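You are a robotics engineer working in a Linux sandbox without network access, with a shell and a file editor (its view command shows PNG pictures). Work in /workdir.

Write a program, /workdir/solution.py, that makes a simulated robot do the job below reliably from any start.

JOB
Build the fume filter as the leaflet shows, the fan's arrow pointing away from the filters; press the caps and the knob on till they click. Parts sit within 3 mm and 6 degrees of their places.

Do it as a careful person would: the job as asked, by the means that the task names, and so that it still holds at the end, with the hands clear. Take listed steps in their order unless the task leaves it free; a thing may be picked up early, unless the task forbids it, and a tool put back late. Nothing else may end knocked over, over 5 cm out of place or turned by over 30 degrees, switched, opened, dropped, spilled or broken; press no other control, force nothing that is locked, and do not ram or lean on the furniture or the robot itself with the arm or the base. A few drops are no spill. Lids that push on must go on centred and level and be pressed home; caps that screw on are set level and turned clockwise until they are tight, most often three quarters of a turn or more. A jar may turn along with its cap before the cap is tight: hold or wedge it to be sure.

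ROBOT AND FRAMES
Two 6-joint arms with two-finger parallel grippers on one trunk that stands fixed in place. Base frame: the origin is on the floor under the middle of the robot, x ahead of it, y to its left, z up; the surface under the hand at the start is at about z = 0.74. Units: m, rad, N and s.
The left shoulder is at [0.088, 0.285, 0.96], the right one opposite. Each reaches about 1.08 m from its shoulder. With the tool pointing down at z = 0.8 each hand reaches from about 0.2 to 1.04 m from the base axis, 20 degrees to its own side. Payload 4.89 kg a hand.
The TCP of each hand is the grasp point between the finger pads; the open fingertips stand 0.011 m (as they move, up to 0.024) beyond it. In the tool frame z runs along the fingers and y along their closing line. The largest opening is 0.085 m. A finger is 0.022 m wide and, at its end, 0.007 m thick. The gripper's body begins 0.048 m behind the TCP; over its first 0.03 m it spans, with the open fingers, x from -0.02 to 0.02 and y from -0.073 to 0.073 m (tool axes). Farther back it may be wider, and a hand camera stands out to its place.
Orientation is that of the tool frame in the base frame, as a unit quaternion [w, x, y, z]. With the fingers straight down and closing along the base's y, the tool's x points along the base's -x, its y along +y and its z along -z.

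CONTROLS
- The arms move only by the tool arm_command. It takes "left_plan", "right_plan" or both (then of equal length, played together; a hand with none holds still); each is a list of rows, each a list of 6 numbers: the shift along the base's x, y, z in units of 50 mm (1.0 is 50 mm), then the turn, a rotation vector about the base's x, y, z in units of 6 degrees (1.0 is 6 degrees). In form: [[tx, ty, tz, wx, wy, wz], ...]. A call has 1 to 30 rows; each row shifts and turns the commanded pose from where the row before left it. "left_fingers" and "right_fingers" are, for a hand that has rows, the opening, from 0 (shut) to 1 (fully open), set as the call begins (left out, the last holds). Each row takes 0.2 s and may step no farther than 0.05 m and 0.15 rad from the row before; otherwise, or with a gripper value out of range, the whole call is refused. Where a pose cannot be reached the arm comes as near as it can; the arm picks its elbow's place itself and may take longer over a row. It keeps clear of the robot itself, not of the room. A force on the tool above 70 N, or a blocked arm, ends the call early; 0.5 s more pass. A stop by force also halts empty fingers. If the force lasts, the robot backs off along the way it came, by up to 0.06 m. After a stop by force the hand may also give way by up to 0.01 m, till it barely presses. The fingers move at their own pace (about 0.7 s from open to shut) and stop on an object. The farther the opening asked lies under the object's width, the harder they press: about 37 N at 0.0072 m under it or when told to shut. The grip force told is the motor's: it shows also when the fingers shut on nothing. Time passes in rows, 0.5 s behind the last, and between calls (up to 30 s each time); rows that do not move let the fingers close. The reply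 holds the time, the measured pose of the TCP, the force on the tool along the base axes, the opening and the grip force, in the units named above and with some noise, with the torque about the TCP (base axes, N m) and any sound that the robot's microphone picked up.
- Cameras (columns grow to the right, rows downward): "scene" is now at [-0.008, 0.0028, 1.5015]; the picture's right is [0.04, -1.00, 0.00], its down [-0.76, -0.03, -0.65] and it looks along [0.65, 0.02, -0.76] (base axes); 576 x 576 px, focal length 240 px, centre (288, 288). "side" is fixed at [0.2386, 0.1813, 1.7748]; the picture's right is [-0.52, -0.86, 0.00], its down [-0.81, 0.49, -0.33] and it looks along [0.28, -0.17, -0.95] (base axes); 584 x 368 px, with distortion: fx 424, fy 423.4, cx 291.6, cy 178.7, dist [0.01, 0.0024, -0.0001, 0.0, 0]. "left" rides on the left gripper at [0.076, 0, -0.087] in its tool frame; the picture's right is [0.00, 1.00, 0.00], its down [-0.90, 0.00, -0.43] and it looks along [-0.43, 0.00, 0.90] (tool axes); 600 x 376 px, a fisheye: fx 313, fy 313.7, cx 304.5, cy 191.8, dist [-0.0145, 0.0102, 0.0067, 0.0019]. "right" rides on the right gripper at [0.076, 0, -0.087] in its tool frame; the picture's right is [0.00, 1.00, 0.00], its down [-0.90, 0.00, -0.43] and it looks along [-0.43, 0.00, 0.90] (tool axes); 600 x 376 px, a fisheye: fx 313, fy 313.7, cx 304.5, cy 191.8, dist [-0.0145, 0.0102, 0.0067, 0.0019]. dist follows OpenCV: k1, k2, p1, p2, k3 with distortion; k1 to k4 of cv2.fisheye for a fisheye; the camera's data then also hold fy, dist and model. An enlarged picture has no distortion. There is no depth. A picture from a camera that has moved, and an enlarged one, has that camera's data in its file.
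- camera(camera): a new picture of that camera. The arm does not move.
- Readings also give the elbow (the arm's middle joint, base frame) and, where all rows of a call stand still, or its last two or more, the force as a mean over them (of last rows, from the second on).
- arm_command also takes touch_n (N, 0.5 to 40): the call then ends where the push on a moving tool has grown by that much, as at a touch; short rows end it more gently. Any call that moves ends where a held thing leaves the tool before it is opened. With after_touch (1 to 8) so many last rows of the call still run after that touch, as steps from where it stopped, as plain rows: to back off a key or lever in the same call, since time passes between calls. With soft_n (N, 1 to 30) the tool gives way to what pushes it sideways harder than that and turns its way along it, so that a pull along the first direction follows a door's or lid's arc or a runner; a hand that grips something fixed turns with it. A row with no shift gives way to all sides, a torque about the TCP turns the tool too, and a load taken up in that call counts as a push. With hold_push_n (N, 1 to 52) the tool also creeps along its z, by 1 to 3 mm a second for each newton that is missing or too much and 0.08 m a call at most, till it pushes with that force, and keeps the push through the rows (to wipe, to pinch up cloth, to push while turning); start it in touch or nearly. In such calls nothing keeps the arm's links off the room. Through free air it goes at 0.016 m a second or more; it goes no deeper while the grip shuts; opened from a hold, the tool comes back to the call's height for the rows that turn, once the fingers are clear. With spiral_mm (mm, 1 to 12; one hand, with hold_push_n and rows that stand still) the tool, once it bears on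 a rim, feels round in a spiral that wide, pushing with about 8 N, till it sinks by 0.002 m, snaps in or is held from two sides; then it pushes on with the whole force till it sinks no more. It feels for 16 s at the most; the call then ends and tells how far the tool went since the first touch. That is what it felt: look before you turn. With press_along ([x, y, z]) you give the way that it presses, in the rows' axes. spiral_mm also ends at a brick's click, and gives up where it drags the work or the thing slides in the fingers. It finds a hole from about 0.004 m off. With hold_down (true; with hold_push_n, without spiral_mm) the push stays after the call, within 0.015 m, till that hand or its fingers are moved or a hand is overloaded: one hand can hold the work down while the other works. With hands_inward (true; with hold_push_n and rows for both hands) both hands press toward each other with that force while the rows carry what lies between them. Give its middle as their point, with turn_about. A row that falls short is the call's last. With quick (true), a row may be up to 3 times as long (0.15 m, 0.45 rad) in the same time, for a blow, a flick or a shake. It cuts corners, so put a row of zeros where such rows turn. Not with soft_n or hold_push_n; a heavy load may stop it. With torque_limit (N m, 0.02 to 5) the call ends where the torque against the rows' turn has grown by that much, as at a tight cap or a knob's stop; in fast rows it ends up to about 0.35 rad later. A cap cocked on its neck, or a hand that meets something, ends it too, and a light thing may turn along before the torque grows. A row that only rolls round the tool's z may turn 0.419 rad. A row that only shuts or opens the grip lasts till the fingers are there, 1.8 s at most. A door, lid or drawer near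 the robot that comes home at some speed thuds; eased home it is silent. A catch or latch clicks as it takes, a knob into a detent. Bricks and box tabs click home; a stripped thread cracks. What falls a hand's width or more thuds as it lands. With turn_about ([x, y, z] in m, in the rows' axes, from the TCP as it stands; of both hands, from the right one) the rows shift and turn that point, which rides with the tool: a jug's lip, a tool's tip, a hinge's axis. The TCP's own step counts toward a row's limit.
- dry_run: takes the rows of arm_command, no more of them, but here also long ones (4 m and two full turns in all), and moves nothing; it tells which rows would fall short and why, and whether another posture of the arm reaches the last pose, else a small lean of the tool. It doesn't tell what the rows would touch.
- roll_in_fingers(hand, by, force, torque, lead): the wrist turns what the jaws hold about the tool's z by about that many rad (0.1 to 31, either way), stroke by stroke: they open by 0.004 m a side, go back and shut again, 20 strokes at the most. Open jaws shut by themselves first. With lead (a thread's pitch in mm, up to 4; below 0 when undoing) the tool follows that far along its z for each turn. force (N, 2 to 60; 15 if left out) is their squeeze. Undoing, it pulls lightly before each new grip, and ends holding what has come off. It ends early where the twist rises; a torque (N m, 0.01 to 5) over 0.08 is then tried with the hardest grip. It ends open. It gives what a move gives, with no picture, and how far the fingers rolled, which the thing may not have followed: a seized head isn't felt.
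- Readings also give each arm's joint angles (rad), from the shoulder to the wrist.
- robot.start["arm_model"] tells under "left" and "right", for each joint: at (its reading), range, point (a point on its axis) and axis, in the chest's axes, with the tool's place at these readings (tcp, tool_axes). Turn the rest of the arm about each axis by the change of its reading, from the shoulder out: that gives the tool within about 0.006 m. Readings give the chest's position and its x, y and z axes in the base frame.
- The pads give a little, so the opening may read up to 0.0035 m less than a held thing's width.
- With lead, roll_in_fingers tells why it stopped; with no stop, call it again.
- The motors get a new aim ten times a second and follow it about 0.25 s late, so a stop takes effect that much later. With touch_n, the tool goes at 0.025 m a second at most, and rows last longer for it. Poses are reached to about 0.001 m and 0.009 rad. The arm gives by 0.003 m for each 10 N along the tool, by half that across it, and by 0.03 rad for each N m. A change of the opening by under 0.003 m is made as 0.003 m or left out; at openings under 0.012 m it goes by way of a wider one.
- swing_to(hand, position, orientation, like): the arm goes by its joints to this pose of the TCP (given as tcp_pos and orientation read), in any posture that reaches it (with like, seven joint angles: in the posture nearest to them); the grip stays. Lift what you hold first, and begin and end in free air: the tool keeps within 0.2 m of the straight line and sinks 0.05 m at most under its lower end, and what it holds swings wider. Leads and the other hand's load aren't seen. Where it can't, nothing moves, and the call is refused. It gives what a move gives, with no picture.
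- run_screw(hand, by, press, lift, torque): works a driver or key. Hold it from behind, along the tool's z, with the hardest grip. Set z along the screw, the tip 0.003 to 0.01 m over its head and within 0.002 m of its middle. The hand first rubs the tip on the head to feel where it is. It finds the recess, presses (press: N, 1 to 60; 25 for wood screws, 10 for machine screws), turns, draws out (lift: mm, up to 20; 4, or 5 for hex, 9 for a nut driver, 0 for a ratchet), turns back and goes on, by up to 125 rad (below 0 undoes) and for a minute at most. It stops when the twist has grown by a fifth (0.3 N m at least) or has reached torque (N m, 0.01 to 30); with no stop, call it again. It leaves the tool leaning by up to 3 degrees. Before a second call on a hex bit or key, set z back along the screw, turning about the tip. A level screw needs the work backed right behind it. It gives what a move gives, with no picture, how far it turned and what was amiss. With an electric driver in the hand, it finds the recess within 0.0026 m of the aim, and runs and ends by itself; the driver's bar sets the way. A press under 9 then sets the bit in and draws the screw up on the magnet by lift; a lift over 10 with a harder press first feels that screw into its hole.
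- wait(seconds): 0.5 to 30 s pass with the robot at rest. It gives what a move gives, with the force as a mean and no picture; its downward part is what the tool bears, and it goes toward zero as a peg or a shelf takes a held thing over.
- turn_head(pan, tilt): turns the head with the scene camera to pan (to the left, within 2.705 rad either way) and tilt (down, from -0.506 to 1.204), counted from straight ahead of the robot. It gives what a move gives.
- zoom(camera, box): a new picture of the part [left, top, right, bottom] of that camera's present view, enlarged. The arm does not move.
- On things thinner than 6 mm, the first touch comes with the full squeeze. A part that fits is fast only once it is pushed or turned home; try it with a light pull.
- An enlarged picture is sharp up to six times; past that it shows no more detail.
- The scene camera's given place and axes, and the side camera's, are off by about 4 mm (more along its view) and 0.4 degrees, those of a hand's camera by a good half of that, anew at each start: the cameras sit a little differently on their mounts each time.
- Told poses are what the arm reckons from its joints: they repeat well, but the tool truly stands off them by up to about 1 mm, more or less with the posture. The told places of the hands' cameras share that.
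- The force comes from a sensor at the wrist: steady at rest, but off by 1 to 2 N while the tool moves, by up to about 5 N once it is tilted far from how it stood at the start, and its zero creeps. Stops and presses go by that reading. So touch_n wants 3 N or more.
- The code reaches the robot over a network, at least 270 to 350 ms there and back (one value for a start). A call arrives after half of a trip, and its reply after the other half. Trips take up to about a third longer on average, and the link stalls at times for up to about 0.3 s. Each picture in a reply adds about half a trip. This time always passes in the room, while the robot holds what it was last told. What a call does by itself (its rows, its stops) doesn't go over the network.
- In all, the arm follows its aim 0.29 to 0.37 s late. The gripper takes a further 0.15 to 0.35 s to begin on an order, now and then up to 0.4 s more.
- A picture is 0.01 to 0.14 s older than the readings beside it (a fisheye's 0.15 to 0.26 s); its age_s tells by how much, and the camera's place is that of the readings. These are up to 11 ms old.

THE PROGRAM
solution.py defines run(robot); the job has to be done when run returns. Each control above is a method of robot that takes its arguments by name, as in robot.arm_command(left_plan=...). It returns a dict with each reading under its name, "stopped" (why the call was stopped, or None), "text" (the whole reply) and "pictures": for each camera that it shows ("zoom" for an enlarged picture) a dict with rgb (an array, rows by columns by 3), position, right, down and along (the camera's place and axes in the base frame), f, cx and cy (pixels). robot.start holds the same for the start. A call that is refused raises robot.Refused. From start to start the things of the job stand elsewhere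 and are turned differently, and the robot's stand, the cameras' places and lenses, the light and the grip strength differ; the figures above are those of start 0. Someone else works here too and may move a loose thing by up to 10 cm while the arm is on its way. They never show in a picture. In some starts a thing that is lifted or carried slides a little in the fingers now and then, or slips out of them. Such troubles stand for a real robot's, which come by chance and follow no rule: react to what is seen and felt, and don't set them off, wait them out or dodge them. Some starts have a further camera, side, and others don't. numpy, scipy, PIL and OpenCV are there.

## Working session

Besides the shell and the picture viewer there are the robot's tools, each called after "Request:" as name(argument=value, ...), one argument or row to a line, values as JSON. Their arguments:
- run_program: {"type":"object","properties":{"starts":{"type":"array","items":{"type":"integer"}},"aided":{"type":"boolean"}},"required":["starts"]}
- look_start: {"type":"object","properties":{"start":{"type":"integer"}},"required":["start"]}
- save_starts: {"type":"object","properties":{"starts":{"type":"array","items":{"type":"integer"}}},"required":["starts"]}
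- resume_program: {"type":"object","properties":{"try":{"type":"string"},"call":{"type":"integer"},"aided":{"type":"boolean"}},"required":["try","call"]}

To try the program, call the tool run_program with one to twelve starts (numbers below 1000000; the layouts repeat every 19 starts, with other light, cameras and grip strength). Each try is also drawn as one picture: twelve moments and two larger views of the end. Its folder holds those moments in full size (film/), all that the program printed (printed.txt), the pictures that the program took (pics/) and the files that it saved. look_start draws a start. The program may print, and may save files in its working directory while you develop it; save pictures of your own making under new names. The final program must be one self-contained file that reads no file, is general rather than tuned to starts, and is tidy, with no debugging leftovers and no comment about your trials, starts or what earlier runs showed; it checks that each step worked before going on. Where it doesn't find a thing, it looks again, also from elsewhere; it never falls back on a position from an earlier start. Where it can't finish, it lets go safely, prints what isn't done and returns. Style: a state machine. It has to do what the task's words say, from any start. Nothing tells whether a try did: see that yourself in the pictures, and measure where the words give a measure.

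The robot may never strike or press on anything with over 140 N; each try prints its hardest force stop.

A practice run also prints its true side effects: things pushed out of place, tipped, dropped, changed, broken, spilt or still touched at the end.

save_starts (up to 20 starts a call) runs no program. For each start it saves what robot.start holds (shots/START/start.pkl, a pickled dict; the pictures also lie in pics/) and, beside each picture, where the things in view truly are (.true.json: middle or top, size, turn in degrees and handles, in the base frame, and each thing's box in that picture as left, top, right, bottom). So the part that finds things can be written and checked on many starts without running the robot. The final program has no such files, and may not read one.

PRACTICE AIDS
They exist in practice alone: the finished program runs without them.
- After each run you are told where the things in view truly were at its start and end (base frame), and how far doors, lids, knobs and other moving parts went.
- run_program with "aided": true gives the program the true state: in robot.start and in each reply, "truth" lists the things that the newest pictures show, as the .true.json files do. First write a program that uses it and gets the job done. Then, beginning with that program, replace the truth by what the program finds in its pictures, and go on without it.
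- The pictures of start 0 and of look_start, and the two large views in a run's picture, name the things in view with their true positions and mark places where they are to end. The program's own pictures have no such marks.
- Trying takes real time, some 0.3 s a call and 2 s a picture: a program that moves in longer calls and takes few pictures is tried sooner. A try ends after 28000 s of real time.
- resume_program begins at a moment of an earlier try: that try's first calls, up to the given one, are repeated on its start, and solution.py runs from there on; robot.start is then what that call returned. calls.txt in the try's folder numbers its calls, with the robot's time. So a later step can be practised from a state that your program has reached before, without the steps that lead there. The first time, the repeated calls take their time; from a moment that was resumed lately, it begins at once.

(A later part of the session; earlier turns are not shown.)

```bash
cd /workdir && wc -l dev/src/*.py && ls dev
```

```text
  126 dev/src/00_geometry.py
  189 dev/src/10_models.py
  217 dev/src/20_vision.py
  178 dev/src/25_search.py
  192 dev/src/30_arm.py
  146 dev/src/40_plan.py
  355 dev/src/50_task.py
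   93 dev/src/90_debug.py
 1496 total
ba.py
baseD.pkl
basefit.py
build.py
cal004.npy
collect.py
collect2.py
collect3.py
ed.py
explore_lib.py
find_stats.py
find_test.py
lab.py
lg.sh
mont.py
partfit.py
plan_test.py
py
reach.py
rect.py
src
sum.py
survey_test.py
sw.py
win_test.py
```

```bash
cd /workdir && cat dev/src/00_geometry.py dev/src/10_models.py
```

```text
"""Builds the fume filter: finds each part with the cameras, carries it to the base and checks that it sits."""
import functools
import itertools
from dataclasses import dataclass, field

import cv2
import numpy as np
from scipy.ndimage import gaussian_filter1d
from scipy.spatial.transform import Rotation

MM = 0.001
TABLE_Z = 0.74
TRAY = 9 * MM
X, Y, Z = np.eye(3)
AXES = (Z, -Z, X, -X, Y, -Y)
DOWN = np.diag([-1.0, 1.0, -1.0])


# ---------------------------------------------------------------- geometry

def turn(vector):
    return Rotation.from_rotvec(vector).as_matrix()


def turn_of(R):
    return Rotation.from_matrix(R).as_rotvec()


def pose(p=(0, 0, 0), R=np.eye(3)):
    T = np.eye(4)
    T[:3, :3], T[:3, 3] = R, p
    return T


def inverse(T):
    return pose(-T[:3, :3].T @ T[:3, 3], T[:3, :3].T)


def apply(T, points):
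    return np.asarray(points) @ T[:3, :3].T + T[:3, 3]


def shifted(T, d):
    return pose(T[:3, 3] + d, T[:3, :3])


def unit(v):
    return v / np.maximum(np.linalg.norm(v, axis=-1, keepdims=True), 1e-12)


def wrap(angle):
    return (angle + np.pi) % (2 * np.pi) - np.pi


def heading(v):
    return np.arctan2(v[1], v[0])


def swing(a, b):
    """The shortest turn that takes direction a to direction b, as a rotation vector."""
    axis = np.cross(a, b)
    return unit(axis) * np.arctan2(np.linalg.norm(axis), a @ b)


def upended(up):
    """A turn that points one of the six axes upward."""
    return turn(swing(up, Z) if up[2] > -0.9 else np.pi * X)


def upper_axis(T):
    return max(AXES, key=lambda axis: T[2, :3] @ axis)


def level(v):
    return unit(v * [1, 1, 0])


def box(x0, x1, y0, y1, z0, z1):
    """A box from its limits in mm, as (pose, half sizes)."""
    low, high = np.array([x0, y0, z0]) * MM, np.array([x1, y1, z1]) * MM
    return pose((low + high) / 2), np.abs(high - low) / 2


def placed(T, boxes):
    return [(T @ B, half) for B, half in boxes]


def corners(boxes):
    signs = np.array(list(itertools.product((-1, 1), repeat=3)))
    return np.vstack([apply(B, signs * half) for B, half in boxes])


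def skin(boxes, step):
    """Points spread over the surfaces of the boxes."""
    points = []
    for B, half in boxes:
        grid = np.stack(np.meshgrid(*[np.linspace(-h, h, int(2 * h / step) + 2) for h in half]), -1).reshape(-1, 3)
        points.append(apply(B, grid[(np.abs(grid) > half - 1e-6).any(1)]))
    return np.vstack(points)


def distance(points, boxes, far=0.03):
    """The least distance from the points to the boxes (below 0 inside), up to far."""
    low, high = points.min(0), points.max(0)
    for B, half in boxes:
        extent = np.abs(B[:3, :3]) @ half + far
        if (B[:3, 3] + extent > low).all() and (B[:3, 3] - extent < high).all():
            q = np.abs((points - B[:3, 3]) @ B[:3, :3]) - half
            far = min(far, (np.linalg.norm(np.maximum(q, 0), axis=1) + np.minimum(q.max(1), 0)).min())
    return far


def hidden(points, eye, boxes, grow):
    """Which points lie behind one of the boxes (made larger by grow) as seen from the eye."""
    covered = np.zeros(len(points), bool)
    for B, half in boxes:
        origin = (eye - B[:3, 3]) @ B[:3, :3]
        if (np.abs(origin) < half + grow).all():
            continue
        ray = (points - eye) @ B[:3, :3] + 1e-12
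        a, b = (-half - grow - origin) / ray, (half + grow - origin) / ray
        enter, leave = np.minimum(a, b).max(1), np.maximum(a, b).min(1)
        covered |= (enter < leave) & (leave > 0) & (enter < 1)
    return covered


# ---------------------------------------------------------------- models of the parts (mm)

# Colours as log(red / green), log(green / blue), their tolerance, and the least and most brightness.
COLOURS = {"wood": (0.14, 0.23, 0.16, 60, 300), "black": (0.0, 0.0, 0.25, -50, 100),
           "white": (-0.02, 0.0, 0.13, 110, 400), "glass": (-0.03, 0.12, 0.25, 40, 300),
           "blue": (-0.4, -0.47, 0.36, 25, 300), "yellow": (0.15, 1.1, 0.55, 50, 300),
           "red": (0.97, -0.08, 0.45, 40, 300), "teal": (-0.85, 0.0, 0.5, 25, 300),
           "orange": (0.62, 0.56, 0.29, 60, 300), "hole": (0.0, 0.0, 3.0, -50, 115)}
OWN = -1


# An edge sample is a row: its point, half its length, the normals of the two faces that meet there, the radius
# of the rounding, whether it gets darker (-1) or brighter (1) outward, and the colour on its inner side.

def edge(point, half, face, other, radius=0, shade=0, colour=None):
    return np.r_[point * MM, half * MM, face, other, radius * MM, shade, list(COLOURS).index(colour) if colour else OWN]


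def straight(a, b, face, other, step=8, **looks):
    a, b = np.array(a, float), np.array(b, float)
    count = int(np.linalg.norm(b - a) / step) + 1
    return [edge(a + (b - a) * (i + 0.5) / count, (b - a) / count * 0.4, face, other, **looks) for i in range(count)]


def polygon(points, z, face=Z, **looks):
    """The edges along an anticlockwise line of points in a level face."""
    return [row for a, b in zip(points, points[1:])
            for row in straight((*a, z), (*b, z), face, unit(np.cross([*np.subtract(b, a), 0], Z)), **looks)]


def frame(x0, x1, y0, y1, z, face=Z, radius=0, **looks):
    x0, x1, y0, y1 = x0 + radius, x1 - radius, y0 + radius, y1 - radius
    return polygon([(x0, y0), (x1, y0), (x1, y1), (x0, y1), (x0, y0)], z - radius * face[2], face, radius=radius, **looks)


def uprights(x, y, half, z0, z1, radius):
    """The upright edges of a square bar with rounded corners, which is round where radius is half."""
    return [row for a, b in itertools.product((-X, X), (-Y, Y)) for p in [np.array([x, y, 0]) + (half - radius) * (a + b)]
            for row in straight(p + z0 * Z, p + z1 * Z, a, b, radius=radius)]


def ring(x, y, z, radius, face=Z, count=8, **looks):
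    around = [turn(Z * 2 * np.pi * (i + 0.5) / count) @ X for i in range(count)]
    return [edge(np.array([x, y, z]) + radius * d, np.cross(Z, d) * radius * 1.5 / count, face, d, **looks) for d in around]


def marks(points, face, colour):
    """Spots whose colour tells which way round a part lies."""
    return [np.r_[np.array(point) * MM, face, list(COLOURS).index(colour)] for point in points]


def turned(edges, R):
    edges = np.array(edges)
    edges[:, :12] = (edges[:, :12].reshape(-1, 4, 3) @ R.T).reshape(-1, 12)
    return list(edges)


@dataclass(eq=False)
class Shape:
    """A kind of part about its middle, z up. folds: how often it looks the same in a turn about z (0: round)."""
    name: str
    size: tuple
    colour: str
    boxes: list
    edges: np.ndarray
    folds: int
    reversible: bool = False
    marks: tuple = ()

    def __post_init__(self):
        self.half = np.array(self.size) * MM / 2
        self.edges, self.marks = np.array(self.edges), np.reshape(self.marks, (-1, 7))
        self.edges[self.edges[:, 14] == OWN, 14] = list(COLOURS).index(self.colour)


RODS = [(x, y) for x in (-100, 100) for y in (-50, 50)]
PLATE, POST_TOP, LID_TOP, ROD_TOP = 12, 94, 100, 108.2
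SHAFT, COLLAR_TOP, SHAFT_TOP = (74, -92), 22, 31.5


def base_shape():
    edges = frame(-118, 118, -68, 68, PLATE, Z, 1.5) + frame(-118, 118, -68, 68, 0, -Z, 1.5)
    edges = [row for row in edges if not (row[1] < -60 * MM and -14 * MM < row[0] < 104 * MM)]
    edges += [row for row in frame(-10, 100, -112, -68, 20, Z, 1.5) if row[1] < -72 * MM]
    edges += frame(-5, 95, -108, -72, 20.3, shade=-1, colour="white")
    edges += ring(*SHAFT, SHAFT_TOP, 2.4) + ring(*SHAFT, COLLAR_TOP, 6, colour="white")
    boxes = [box(-117, 117, -67, 67, 0, PLATE - 1), box(-9, 99, -111, -69, 0, 19), box(-80, 80, -46, 46, 0, 19),
             box(SHAFT[0] - 2, SHAFT[0] + 2, SHAFT[1] - 2, SHAFT[1] + 2, 20, SHAFT_TOP - 1)]
    for x, y in RODS:
        edges += uprights(x, y, 2.45, 30, 106, 2.45) + ring(x, y, ROD_TOP, 1.5)
        boxes.append(box(x - 1.8, x + 1.8, y - 1.8, y + 1.8, PLATE, ROD_TOP - 1))
    for x, s in itertools.product((-58.5, -20.5, 11.5, 43.5), (-1, 1)):
        edges += straight((x + 6 * s, -36, 20), (x + 6 * s, 36, 20), Z, s * X, 12, shade=-1)
    return Shape("base", (236, 136, 0), "black", boxes, edges, 1)


def leaflet_shape():
    """Known by the line where it stands on the table; it leans back from there."""
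    edges = polygon([(0, 210), (0, -210)], 0) + polygon([(0, -210), (0, 210)], 0, colour="wood")
    boxes = [box(z * 0.55 - 20, 320 - z * 0.55, -220, 220, z - 30, z) for z in range(30, 271, 30)]
    return Shape("leaflet", (30, 420, 0), "white", boxes, edges, 1)


def post_shape():
    side = polygon([(5.1, -2.8), (5.1, 2.8)], 41, step=3)
    for z, face in ((41, Z), (-41, -Z)):
        for line in ([(10, -8.7), (10, -3.5)], [(10, 3.5), (10, 8.7)], [(8.3, 3.1), (9.8, 3.1)], [(9.8, -3.1), (8.3, -3.1)],
                     [(5.6, 3.6), (7.2, 5.1)], [(7.2, -5.1), (5.6, -3.6)]):
            side += polygon(line, z, face, step=3)
    side += polygon([(5.1, -2.8), (5.1, 2.8)], -41, -Z, step=3)
    for s in (-1, 1):
        side += straight((10, 3.1 * s, -41), (10, 3.1 * s, 41), X, -s * Y, 14)
    edges = [row for k in range(4) for row in turned(side, turn(k * np.pi / 2 * Z))] + uprights(0, 0, 10, -41, 41, 1.2)
    edges += ring(0, 0, 41, 2.85, shade=1, colour="black") + ring(0, 0, -41, 2.85, -Z, shade=1, colour="black")
    return Shape("post", (20, 20, 82), "white", [box(-9.7, 9.7, -9.7, 9.7, -41, 41)], edges, 4, True)


def slab_shape(name, size, colour, cut=0, drawing=(), spots=()):
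    """A cassette or panel, thin along x; cut is how far its corners are cut off."""
    x, y, z = np.array(size) / 2
    edges = list(drawing)
    for s, t in itertools.product((-1, 1), repeat=2):
        edges += straight((s * x, cut - y, t * z), (s * x, y - cut, t * z), t * Z, s * X)
        edges += straight((s * x, t * y, cut - z), (s * x, t * y, z - cut), t * Y, s * X)
        edges += straight((-x, s * (y - cut), t * z), (x, s * (y - cut), t * z), t * Z, unit(s * Y + t * Z * (cut > 0)), 2.4)
        if cut:
            edges += straight((-x, s * y, t * (z - cut)), (x, s * y, t * (z - cut)), s * Y, unit(s * Y + t * Z), 2.4)
    boxes = [box(-x, x, cut - y, y - cut, -z, z)] + [box(-x, x, -y, y, cut - z, z - cut)] * (cut > 0)
    return Shape(name, size, colour, boxes, edges, 1 if drawing else 2, not drawing, spots)


def lid_shape():
    edges = frame(-112, 112, -62, 62, -8) + frame(-112, 112, -62, 62, -14, -Z)
    edges += frame(-38, 38, -7, 7, 13.5, Z, 0.7, colour="black", step=4)
    edges += [row for x, y in RODS for row in ring(x, y, -8, 3.4, colour="black")]
    return Shape("lid", (224, 124, 28), "teal", [box(-112, 112, -62, 62, -14, -8), box(-37.5, 37.5, -6.5, 6.5, -8, 13)], edges, 2)


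def button_shape(name, radius, height, colour):
    """A knurled cap or knob with a bevelled top and a bore from below."""
    h, inner = height / 2, radius * 0.68
    edges = ring(0, 0, h, radius - 1.35, count=16) + ring(0, 0, h - 1.6, radius - 0.15, count=24)
    edges += ring(0, 0, -h, radius - 0.15, -Z, 24) + uprights(0, 0, radius - 0.1, -h, h - 1.6, radius - 0.1)
    boxes = [B for a in (0, np.pi / 4) for B in placed(pose(R=turn(a * Z)), [box(-inner, inner, -inner, inner, -h, h)])]
    spots = marks([(0, 0, h)], Z, colour) + marks([(0, 0, -h)], -Z, "hole")
    return Shape(name, (2 * radius, 2 * radius, height), colour, boxes, edges, 0, False, spots)


ARROW = polygon([(-10, -5), (0, -5), (0, -13), (11, 0), (0, 13), (0, 5), (-10, 5), (-10, -5)], 40.2,
                step=4, shade=-1, colour="white")
ARROW_SPOTS = (marks([(-3, 0, 40), (2.3, 7, 40), (2.3, -7, 40)], Z, "white") + marks([(-2.3, 8, 40), (-2.3, -8, 40)], Z, "red")
               + marks([(0, 0, -40)], -Z, "red") + marks([(0, 43, 0)], Y, "red") + marks([(0, -43, 0)], -Y, "red"))
BASE, LEAFLET, POST, LID = base_shape(), leaflet_shape(), post_shape(), lid_shape()
SCREEN = slab_shape("dust screen", (10, 86, 80), "blue")
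PLEATED = slab_shape("pleated filter", (22, 86, 80), "white")
CARBON = slab_shape("carbon cassette", (16, 86, 80), "yellow")
FAN = slab_shape("fan", (25, 86, 80), "red", drawing=ARROW, spots=ARROW_SPOTS)
GRILLE = slab_shape("end grille", (5, 88, 81), "teal", 2)
WINDOW = slab_shape("side window", (5, 188, 81), "glass", 2)
CAP = button_shape("cap", 8, 14, "orange")
KNOB = button_shape("knob", 10.9, 17, "white")


def place(x, y, z, across=False):
    return pose(np.array([x, y, z]) * MM, turn(across * np.pi / 2 * Z))


def assembly(parts):
    """The base with the parts on it as one shape; of those only the posts and the lid sit firmly enough to measure by."""
    edges, boxes = list(BASE.edges), list(BASE.boxes)
    for shape, T in parts:
        if shape in (POST, LID):
            edges += [np.r_[row[:3] + T[:3, 3], row[3:]] for row in turned(shape.edges, T[:3, :3])]
        if shape is not WINDOW:
            boxes += placed(T, shape.boxes)
    return Shape("assembly", BASE.size, BASE.colour, boxes, edges, 1)


# The leaflet's steps: each part and where its middle belongs on the base.
STEPS = ([(POST, place(x, y, PLATE + 41)) for x, y in RODS]
         + [(shape, place(x, 0, PLATE + 40))
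            for shape, x in ((SCREEN, -71.5), (PLEATED, -39.5), (CARBON, -4.5), (CARBON, 27.5), (FAN, 64))]
         + [(GRILLE, place(x, 0, PLATE + 40.5)) for x in (-100, 100)]
         + [(WINDOW, place(0, y, PLATE + 40.5, across=True)) for y in (-50, 50)]
         + [(LID, place(0, 0, POST_TOP + 14))]
         + [(CAP, place(x, y, LID_TOP + 7)) for x, y in RODS]
         + [(KNOB, place(*SHAFT, COLLAR_TOP + 8.5))])
```

```bash
cd /workdir && cat dev/src/20_vision.py dev/src/25_search.py
```

```text
# ---------------------------------------------------------------- pictures

def camera_pose(data):
    u, _, v = np.linalg.svd(np.array([data["right"], data["down"], data["along"]]).T)
    return pose(data["position"], u @ v)


def square_around(pixels, width, height):
    """A square zoom box around the pixels, inside the picture."""
    pixels = np.clip(pixels, 0, [width, height])
    low, high = pixels.min(0), pixels.max(0)
    side = int(np.clip((high - low).max() + 10, 60, height))
    left, top = np.clip((low + high - side) / 2, 0, [width - side, height - side]).astype(int).tolist()
    return [left, top, left + side, top + side]


def chroma(rgb):
    log = np.log(rgb + 10)
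    return log[..., 0] - log[..., 1], log[..., 1] - log[..., 2]


def greenness(rgb):
    u, v = chroma(rgb)
    return 0.7 * v - u


class Picture:
    """An enlarged (pinhole) picture, its camera, and the boxes of the gripper that stands in it."""

    def __init__(self, data, camera, blockers):
        self.rgb = data["rgb"].astype(np.float32)
        self.told, self.camera, self.blockers = camera_pose(data), camera, blockers
        self.f, self.centre = data["f"], np.array([data["cx"], data["cy"]]) - 0.5
        small = cv2.resize(self.rgb, (60, 60), interpolation=cv2.INTER_AREA)
        wood = small[self.likeness(small, "wood") > 0.3]
        self.green = np.percentile(greenness(wood), 40) if len(wood) > 100 else 0.02

    @property
    def pose(self):
        return self.told @ self.camera.correction

    def project(self, points):
        local = apply(inverse(self.pose), points)
        return self.f * local[..., :2] / np.maximum(local[..., 2:], 1e-3) + self.centre

    def holds(self, pixels, border=3):
        return ((pixels > border) & (pixels < np.array(self.rgb.shape[1::-1]) - 1 - border)).all(-1)

    def shows(self, points, others=()):
        seen = self.holds(self.project(points), 8)
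        seen[seen] = ~hidden(points[seen], self.pose[:3, 3], self.blockers + list(others), 1 * MM)
        return seen

    def sample(self, pixels):
        return cv2.remap(self.rgb, pixels.astype(np.float32), None, cv2.INTER_LINEAR, borderMode=cv2.BORDER_REPLICATE)

    def likeness(self, rgb, colour):
        """From 0 to 1, how well pixels have a colour. Glass is known by being greener than the wood."""
        u0, v0, tolerance, darkest, brightest = COLOURS[colour]
        (u, v), level = chroma(rgb), np.maximum(np.maximum(rgb[..., 0], rgb[..., 1]), rgb[..., 2])
        off = ((u - u0) ** 2 + (v - v0) ** 2) / tolerance ** 2
        like = np.clip(np.minimum(level - darkest, brightest - level) / 30 + 0.5, 0, 1) / (1 + off * off)
        return like * np.clip((greenness(rgb) - self.green - 0.015) / 0.045, 0, 1) if colour == "glass" else like

    def matches(self, rgb, colours):
        """The likeness of each row of pixels to its own colour, given by number."""
        like = np.zeros(rgb.shape[:-1])
        for i in np.unique(colours):
            like[colours == i] = self.likeness(rgb[colours == i], list(COLOURS)[int(i)])
        return like

    def flattened(self, origin, step, size, others):
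        """The picture laid on a level grid that begins at origin, and where on the grid it has a free view."""
        C, side = self.pose, len(self.rgb)
        K = np.array([[self.f, 0, self.centre[0]], [0, self.f, self.centre[1]], [0, 0, 1]])
        H = K @ C[:3, :3].T @ np.c_[step * X, step * Y, origin - C[:3, 3]]
        grid = np.mgrid[3:side:6, 3:side:6][::-1].reshape(2, -1).T
        rays = unit(np.c_[grid, np.ones(len(grid))] @ np.linalg.inv(K).T @ C[:3, :3].T)
        points = C[:3, 3] + rays * (origin[2] - C[2, 3]) / np.minimum(rays[:, 2:], -0.1)
        free = ~hidden(points, C[:3, 3], self.blockers + list(others), 0) & (rays[:, 2] < -0.35)
        free = cv2.resize(free.reshape(side // 6, -1).astype(np.float32), (side, side))
        rgb, free = (cv2.warpPerspective(layer, H, size, flags=cv2.INTER_LINEAR | cv2.WARP_INVERSE_MAP)
                     for layer in (self.rgb, free))
        return rgb, cv2.erode(free, np.ones((3, 3))) > 0.9


def outline(shape, T, picture, others=()):
    """The edges of a shape that the picture should show: points, half lengths, outward directions, which are rims."""
    R, eye, edges = T[:3, :3], picture.pose[:3, 3], shape.edges
    points, along, face, other = apply(T, edges[:, :3]), edges[:, 3:6] @ R.T, edges[:, 6:9] @ R.T, edges[:, 9:12] @ R.T
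    ray = unit(points - eye)
    a, b = -(face * ray).sum(1), -(other * ray).sum(1)
    out = unit(np.cross(along, ray))
    out *= np.where((out * (other - 0.01 * face)).sum(1) < 0, -1, 1)[:, None]
    points, marked = points + edges[:, 12:13] * out, edges[:, 13] != 0
    keep = np.where(marked, a > 0.1, (a * b < 0) | (edges[:, 12] == 0) & (np.minimum(a, b) > 0.12))
    keep &= np.abs((unit(along) * ray).sum(1)) < 0.985
    keep[keep] = picture.shows(points[keep], others)
    keep[keep] = ~hidden(points[keep], eye, placed(T, shape.boxes), -0.3 * MM)
    return points[keep], along[keep], out[keep], ((a * b < 0) & ~marked)[keep], keep


CHANNELS = np.array([[0.33, 0.34, 0.33], [0.8, -0.8, 0], [0.5, 0.5, -1.0]], np.float32).T


def probe(shape, T, picture, others, doubt):
    """Cuts across a shape's expected edges as far as its pose is in doubt.

    For each cut: how a step of the pose and of the camera moves it, the offsets (px) and weights
    of the clearest edges found on it, and the picture's scale there.
    """
    points, along, out, rim, keep = outline(shape, T, picture, others)
    if not len(points):
        return np.zeros((0, 12)), np.zeros((0, 6)), np.zeros((0, 6)), np.zeros(0)
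    pixels, C = picture.project(points), picture.pose
    tangent = picture.project(points + along) - pixels
    normal = unit(tangent)[:, ::-1] * [1, -1]
    normal *= np.sign(((picture.project(points + MM * out) - pixels) * normal).sum(1))[:, None]
    local = apply(inverse(C), points)
    scale = picture.f / local[:, 2]
    pull = np.c_[normal, -(normal * local[:, :2]).sum(1) / local[:, 2]] * scale[:, None]
    J = np.c_[pull @ C[:3, :3].T, np.cross(points - T[:3, 3], pull @ C[:3, :3].T), -pull, -np.cross(local, pull)]
    half = int(min(2.5 * np.linalg.norm(J[:, :6] @ doubt, axis=1).max(), 90)) + 7
    cut = pixels[:, None] + np.arange(-half, half + 1)[:, None] * normal[:, None]
    rgb = sum(picture.sample(cut + s * tangent[:, None]) for s in np.linspace(-1, 1, 5)) / 5
    light = (rgb / 255) ** 2.2
    slope = gaussian_filter1d(light @ CHANNELS, 1.2, axis=1, order=1)
    strength = np.linalg.norm(slope, axis=2)
    a, b, c = strength[:, :-2], strength[:, 1:-1], strength[:, 2:]
    contrast = strength / (gaussian_filter1d(light.mean(2), 2.0, axis=1) + 0.01) ** 0.8
    contrast *= (slope[..., 0] * shape.edges[keep, 13:14] >= 0) * picture.holds(cut)
    contrast = contrast[:, 1:-1] * (b > a) * (b >= c)
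    like = np.pad(picture.matches(gaussian_filter1d(rgb, 1.0, axis=1), shape.edges[keep, 14]), ((0, 0), (3, 3)), "edge")
    leaving = 0.2 + np.maximum(like[:, :-8] - like[:, 8:], 0) * rim[:, None]
    offsets = np.arange(1 - half, half) + np.clip(0.5 * (a - c) / np.minimum(a - 2 * b + c, -1e-9), -0.5, 0.5)
    merit = contrast ** 0.3 * leaving ** 0.6
    best = np.argsort(-merit / (1 + 0.3 * np.abs(offsets) / half), axis=1)[:, :6]
    weights = (1 - 1 / (1 + (contrast / 0.025) ** 2)) * merit / (merit.max(1, keepdims=True) + 1e-9)
    return J, np.take_along_axis(offsets, best, 1), np.take_along_axis(weights, best, 1), scale


def joined(cuts):
    return [np.concatenate(column) for column in zip(*cuts)]


def search(cuts, doubt):
    """The step within the doubt that puts the most cuts on edges, found by narrowing random draws."""
    J, offsets, weights, _ = (column[::len(cuts[0]) // 500 + 1] for column in cuts)
    J, rng, grid = J[:, :6] @ doubt, np.random.default_rng(0), np.arange(-100, 100.1, 0.5)
    draws = rng.normal(size=(2500, 6)) * 1.2
    for shrink in (0.35, 0.2, 0.12, 0.07, 0.04):
        width = np.hypot(0.8, shrink * np.linalg.norm(J, axis=1))[:, None, None]
        table = (weights[..., None] / (1 + ((grid - offsets[..., None]) / width) ** 2) ** 2).max(1)
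        places = np.clip(2 * draws @ J.T + 200.5, 0, 400).astype(int)
        score = table[np.arange(len(J)), places].mean(1) - 0.003 * (draws ** 2).sum(1)
        best = draws[np.argsort(-score)[:40]]
        draws = np.vstack([best, np.repeat(best, 25, axis=0) + rng.normal(size=(1000, 6)) * shrink])
    return doubt @ best[0]


def solve(cuts, expected, width, stiffness, gone):
    """Robust least squares for the step that puts the cuts on their edges; gives it and how well each cut agrees."""
    J, offsets, weights, scale = cuts
    J, rows = J[:, :len(gone)], np.arange(len(J))
    for _ in range(4):
        agree = weights / (1 + ((offsets - expected[:, None]) / np.hypot(1.2, width * scale)[:, None]) ** 2) ** 2
        best = agree.argmax(1)
        w = agree[rows, best] / np.hypot(0.8, 0.3 * MM * scale) ** 2
        step = np.linalg.solve(J.T @ (J * w[:, None]) + stiffness, J.T @ (w * offsets[rows, best]) - stiffness @ gone)
        expected = J @ step
    return step, agree[rows, best]


def nudged(T, step):
    return pose(T[:3, 3] + step[:3], turn(step[3:]) @ T[:3, :3])


def difference(A, B):
    return np.r_[A[:3, 3] - B[:3, 3], turn_of(A[:3, :3] @ B[:3, :3].T)]


def fit(shape, start, pictures, spread, others=(), axes=np.eye(3)):
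    """Moves a shape till its edges lie on those of the pictures; gives its pose and the share of edges borne out.

    spread tells how far the start may be off: three shifts in mm and three turns in degrees, along the axes.
    """
    doubt = np.kron(np.eye(2), axes) * np.r_[np.array(spread[:3]) * MM, np.radians(spread[3:])]
    stiffness, T = np.linalg.inv(doubt @ doubt.T), start
    for share, width in ((1, None), (0.3, None), (0.1, 0.8), (0.05, 0.5), (0.02, 0.4)):
        cuts = joined([probe(shape, T, picture, others, doubt * share) for picture in pictures])
        if len(cuts[0]) < 6:
            return start, 0.0
        if width is None:
            T = nudged(T, search(cuts, doubt * share))
        else:
            step, agree = solve(cuts, np.zeros(len(cuts[0])), width * MM, stiffness, difference(T, start))
            T = nudged(T, step)
    return T, float(agree.mean())


def calibrate(camera, pictures, T, doubt):
    """Fits the camera's mounting together with the base's pose, which is known within doubt (mm, degrees)."""
    seen = [fit(BASE, T, [picture], (5, 5, 3, 0.3, 0.3, 1.5)) for picture in pictures]
    sigma = np.r_[np.array(doubt[:3]) * MM, np.radians(doubt[3:]), [3 * MM] * 3, [0.006] * 3]
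    kept = [(picture, own) for picture, (own, support) in zip(pictures, seen) if support > 0.3]
    for width in (1.0, 0.6, 0.4, 0.4) if kept else ():
        cuts = [probe(BASE, own, picture, (), np.zeros((6, 6))) for picture, own in kept]
        ahead = np.concatenate([cut[0][:, :6] @ difference(own, T) for cut, (_, own) in zip(cuts, kept)])
        cuts = joined(cuts)
        cuts[1] += ahead[:, None]
        gone = np.r_[np.zeros(6), difference(camera.correction, np.eye(4))]
        step, _ = solve(cuts, ahead, width * MM, np.diag(sigma ** -2.0), gone)
        T, camera.correction = nudged(T, step[:6]), camera.correction @ nudged(np.eye(4), step[6:])
        kept = [(picture, T) for picture, _ in kept]
    return T, len(kept)


# ---------------------------------------------------------------- finding things

SEEN, SURE = 0.4, 0.55


def upper_face(shape, R):
    """For a shape that rests turned by R: the height of its upper face and the edges around that face."""
    edges = np.array(turned(shape.edges, R))
    swap = edges[:, 11] > 0.9
    edges[swap, 6:12] = edges[swap][:, [9, 10, 11, 6, 7, 8]]
    edges = edges[edges[:, 8] > 0.9]
    edges[:, :3] += edges[:, 12:13] * (edges[:, 6:9] + edges[:, 9:12])
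    top = np.median(edges[:, 2])
    edges = edges[np.abs(edges[:, 2] - top) < 9 * MM]
    edges[:, 9:12] = level(edges[:, 9:12])
    return top, edges, edges[:, :3] - (0.9 if shape is POST else 2.2) * MM * edges[:, 9:12]


def tint(shape, T, pictures, others=()):
    """How well the pictures show a shape's colours: on its upper face or, for glass and round parts, within its outline."""
    values = []
    for picture in pictures:
        if shape is WINDOW or not shape.folds:
            points, along, out, rim, _ = outline(shape, T, picture, others)
            if not rim.any():
                continue
            inside, outside = (sum(picture.sample(picture.project(points + side * d * MM * out + s * along)[None])[0]
                                   for d in (1.5, 3) for s in (-1, 0, 1))[rim] / 6 for side in (-1, 1))
            if shape is WINDOW:
                values += list(1.5 * np.clip((greenness(inside) - greenness(outside)) / 0.04, -1, 1))
            else:
                values += list(picture.likeness(inside, shape.colour) * (1 - picture.likeness(outside, shape.colour)))
        else:
            R = upended(upper_axis(T))
            _, edges, spots = upper_face(shape, R)
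            spots = apply(T, spots @ R)
            rgb = picture.sample(picture.project(spots)[None])[0]
            values += list(picture.matches(rgb, edges[:, 14])[picture.shows(spots, others)])
    return max(float(np.mean(values)), 0.0) if len(values) > 5 else 0.0


def marked(shape, T, pictures, others=()):
    """How well the spots that tell a shape's way round have their colours; None where none is in view."""
    points, faces, values = apply(T, shape.marks[:, :3]), shape.marks[:, 3:6] @ T[:3, :3].T, []
    for picture in pictures if len(points) else ():
        seen = picture.shows(points, others) & ((unit(picture.pose[:3, 3] - points) * faces).sum(1) > 0.3)
        values += list(picture.matches(picture.sample(picture.project(points)[None])[0], shape.marks[:, 6])[seen])
    return float(np.mean(values)) if values else None


def sight(shape, start, pictures, spread, others):
    """Fits a shape near a pose; gives the pose and how convincing it is (SEEN and more for a part that is there)."""
    T, support = fit(shape, start, pictures, spread, others)
    spots = marked(shape, T, pictures, others)
    return T, support * min(tint(shape, T, pictures, others) / 0.8, 1) * (1 if spots is None else min(0.2 + spots, 1))


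def likely_places(shape, R, floor, pictures, low, high, others=(), count=6):
    """The poses on a floor, turned by R and any yaw, where the pictures best show a shape's upper face."""
    top, edges, spots = upper_face(shape, R)
    middle = floor + np.abs(R[2]) @ shape.half
    step = (2.5 if np.ptp(spots[:, :2], axis=0).prod() > 0.01 or shape is LEAFLET else 1.25) * MM
    radius = np.linalg.norm(spots[:, :2], axis=1).max() + 6 * step
    origin, size = np.r_[np.array(low) - radius, middle + top], tuple(((np.subtract(high, low) + 2 * radius) / step).astype(int))
    colours = np.unique(edges[:, 14]).astype(int)
    layers, views = np.zeros((size[1], size[0], 2 + len(colours)), np.float32), np.full(size[::-1], 0.01, np.float32)
    for picture in pictures:
        rgb, free = picture.flattened(origin, step, size, others)
        if not free.any():
            continue
        x, y, width, height = cv2.boundingRect(free.astype(np.uint8))
        part = np.s_[y:y + height, x:x + width]
        log = cv2.GaussianBlur(np.log(rgb[part] + 25) @ (CHANNELS * np.float32([1, 2, 2])), (0, 0), 0.7)
        gx, gy = cv2.Sobel(log, -1, 1, 0, scale=1 / 8), cv2.Sobel(log, -1, 0, 1, scale=1 / 8)
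        xx, yy, xy = (cv2.transform(product, np.ones((1, 3))) for product in (gx * gx, gy * gy, gx * gy))
        energy = xx + yy + 0.03 ** 2
        smooth = cv2.GaussianBlur(rgb[part], (0, 0), 0.6)
        found = [(xx - yy) / energy, 2 * xy / energy] + [picture.likeness(smooth, list(COLOURS)[i]) for i in colours]
        layers[part] += np.dstack(found) * free[part][..., None]
        views[part] += free[part]
    layers /= views[..., None]
    own = layers[..., 2 + list(colours).index(list(COLOURS).index(shape.colour))]
    span = int(np.ptp(spots[:, :2], axis=0).min() / step) + 3
    seeds = cv2.blur(own ** 2, (span, span)) > 0.08
    rim = int(radius / step) + 1
    seeds[:rim], seeds[-rim:], seeds[:, :rim], seeds[:, -rim:] = False, False, False, False
    seeds = np.flatnonzero(seeds)
    if not len(seeds):
        return []
    edges, spots = edges[::len(edges) // 70 + 1], spots[::len(edges) // 70 + 1]
    layer, flat = 2 + np.searchsorted(colours, edges[:, 14]), layers.reshape(-1, layers.shape[2])
    folds = shape.folds if abs(R[2, 2]) > 0.9 else 2 if shape.reversible else 1
    yaws = np.arange(0, 2 * np.pi / folds, 2.2 * step / radius) if folds else [0.0]
    scores = np.zeros((len(yaws), len(seeds)))
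    for k, yaw in enumerate(yaws):
        on, inside, outside = (np.round(points @ turn(yaw * Z).T / step).astype(int) @ [1, size[0], 0]
                               for points in (edges[:, :3], spots, edges[:, :3] + 2.5 * step * edges[:, 9:12]))
        hopeful = np.flatnonzero(flat[seeds[:, None] + inside[::6], layer[::6]].mean(1) > 0.3)
        angle, places = 2 * (np.arctan2(edges[:, 10], edges[:, 9]) + yaw), seeds[hopeful, None]
        sharp = np.maximum(flat[places + on, 0] * np.cos(angle) + flat[places + on, 1] * np.sin(angle), 0)
        scores[k, hopeful] = (np.sqrt(sharp) * flat[places + inside, layer] * (1 - 0.7 * flat[places + outside, layer] ** 2)).mean(1)
    points = origin + np.c_[seeds % size[0], seeds // size[0], 0 * seeds] * step - top * Z
    best, which, poses = scores.max(0), scores.argmax(0), []
    while len(poses) < count and best.max() > 0.1:
        i = best.argmax()
        poses.append((best[i], pose(points[i], turn(yaws[which[i]] * Z) @ R)))
        best[np.linalg.norm(points - points[i], axis=1) < max(radius / 2, 12 * MM)] = 0
    return poses


@dataclass(eq=False)
class Part:
    """A loose part, how convincingly it was seen, and points on the rails, pins or other clutter around it."""
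    shape: Shape
    pose: np.ndarray
    merit: float
    clutter: np.ndarray

    @property
    def boxes(self):
        return placed(self.pose, self.shape.boxes)


def bottom(shape, T):
    up = np.abs(T[2, :3])
    return T[2, 3] - (up if shape.folds else np.array([np.hypot(up[0], up[1]), 0, up[2]])) @ shape.half


def rested(shape, T):
    """The pose made exactly level on the table or a tray, where it is nearly so."""
    up = upper_axis(T) if shape.folds or abs(T[2, 2]) > 0.7 else level(T[2, :3])
    T = T @ pose(R=turn(heading(up) * Z)) if not shape.folds and not up[2] else T
    lean = swing(T[:3, :3] @ upper_axis(T), Z)
    flat = pose(T[:3, 3], turn(lean) @ T[:3, :3])
    sink = min((floor - bottom(shape, flat) for floor in (TABLE_Z, TABLE_Z + TRAY)), key=abs)
    return shifted(flat, sink * Z) if np.linalg.norm(lean) < np.radians(3) and abs(sink) < 3.5 * MM else T


def clutter_around(shape, T, pictures, others, count=80):
    """Points around a part, a little above its floor, where no picture shows bare wood."""
    origin, others = np.r_[T[:2, 3] - count * MM, bottom(shape, T)], list(others) + placed(T, shape.boxes)
    seen, bare = np.zeros((2, count, count), bool)
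    for picture in pictures:
        rgb, free = picture.flattened(origin, 2 * MM, (count, count), others)
        seen |= free
        bare |= free & (picture.likeness(rgb, "wood") > 0.3)
    rows, columns = np.nonzero(seen & ~bare)
    return origin + np.c_[2 * columns, 2 * rows, np.full(len(rows), 14)] * MM


def guesses(shape, up, floor, pictures, low, high, others, count):
    """Rough poses of a shape that rests with one of its axes up. A round part shows as a spot however it lies."""
    if shape.folds:
        return [T for score, T in likely_places(shape, upended(up), floor, pictures, low, high, others, count) if score > 0.22]
    return [pose(np.r_[T[:2, 3], floor + abs(up @ shape.half)], turn(yaw * Z) @ upended(up))
            for _, T in likely_places(shape, np.eye(3), floor, pictures, low, high, others, count)
            for yaw in (np.radians(np.arange(0, 360, 30)) if up[0] else [0])]


def find(shape, count, pictures, low, high, others, accept):
    """Up to count parts of one shape that the pictures show between two corners and that accept lets pass."""
    ups = [Z] if shape is LID else [Z, -Z, X] if not shape.folds else [Z, X, Y] if shape.reversible else AXES
    sightings, kept = [], []
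    for up in ups:
        spread = (3, 3, 4, 5, 5, 4) if shape.folds else (3, 3, 1.5, 1, 1, 12 if up[0] else 0.1)
        for floor in (TABLE_Z + TRAY, TABLE_Z):
            for start in guesses(shape, up, floor, pictures, low, high, others, 14 if shape is WINDOW else count + 3):
                if not any(merit > SURE and np.linalg.norm(start[:2, 3] - T[:2, 3]) < 0.012 for T, merit in kept):
                    sightings.append(sight(shape, start, pictures, spread, others))
        kept = []
        for T, merit in sorted(sightings, key=lambda sighting: -sighting[1]):
            if merit > SEEN and accept(T) and all(distance(T[None, :3, 3], placed(K, shape.boxes)) > 0.008 for K, _ in kept):
                kept.append((T, merit))
        if sum(merit > SURE for _, merit in kept) >= count:
            break
    return [Part(shape, rested(shape, T), merit, clutter_around(shape, T, pictures, others)) for T, merit in kept[:count]]
```

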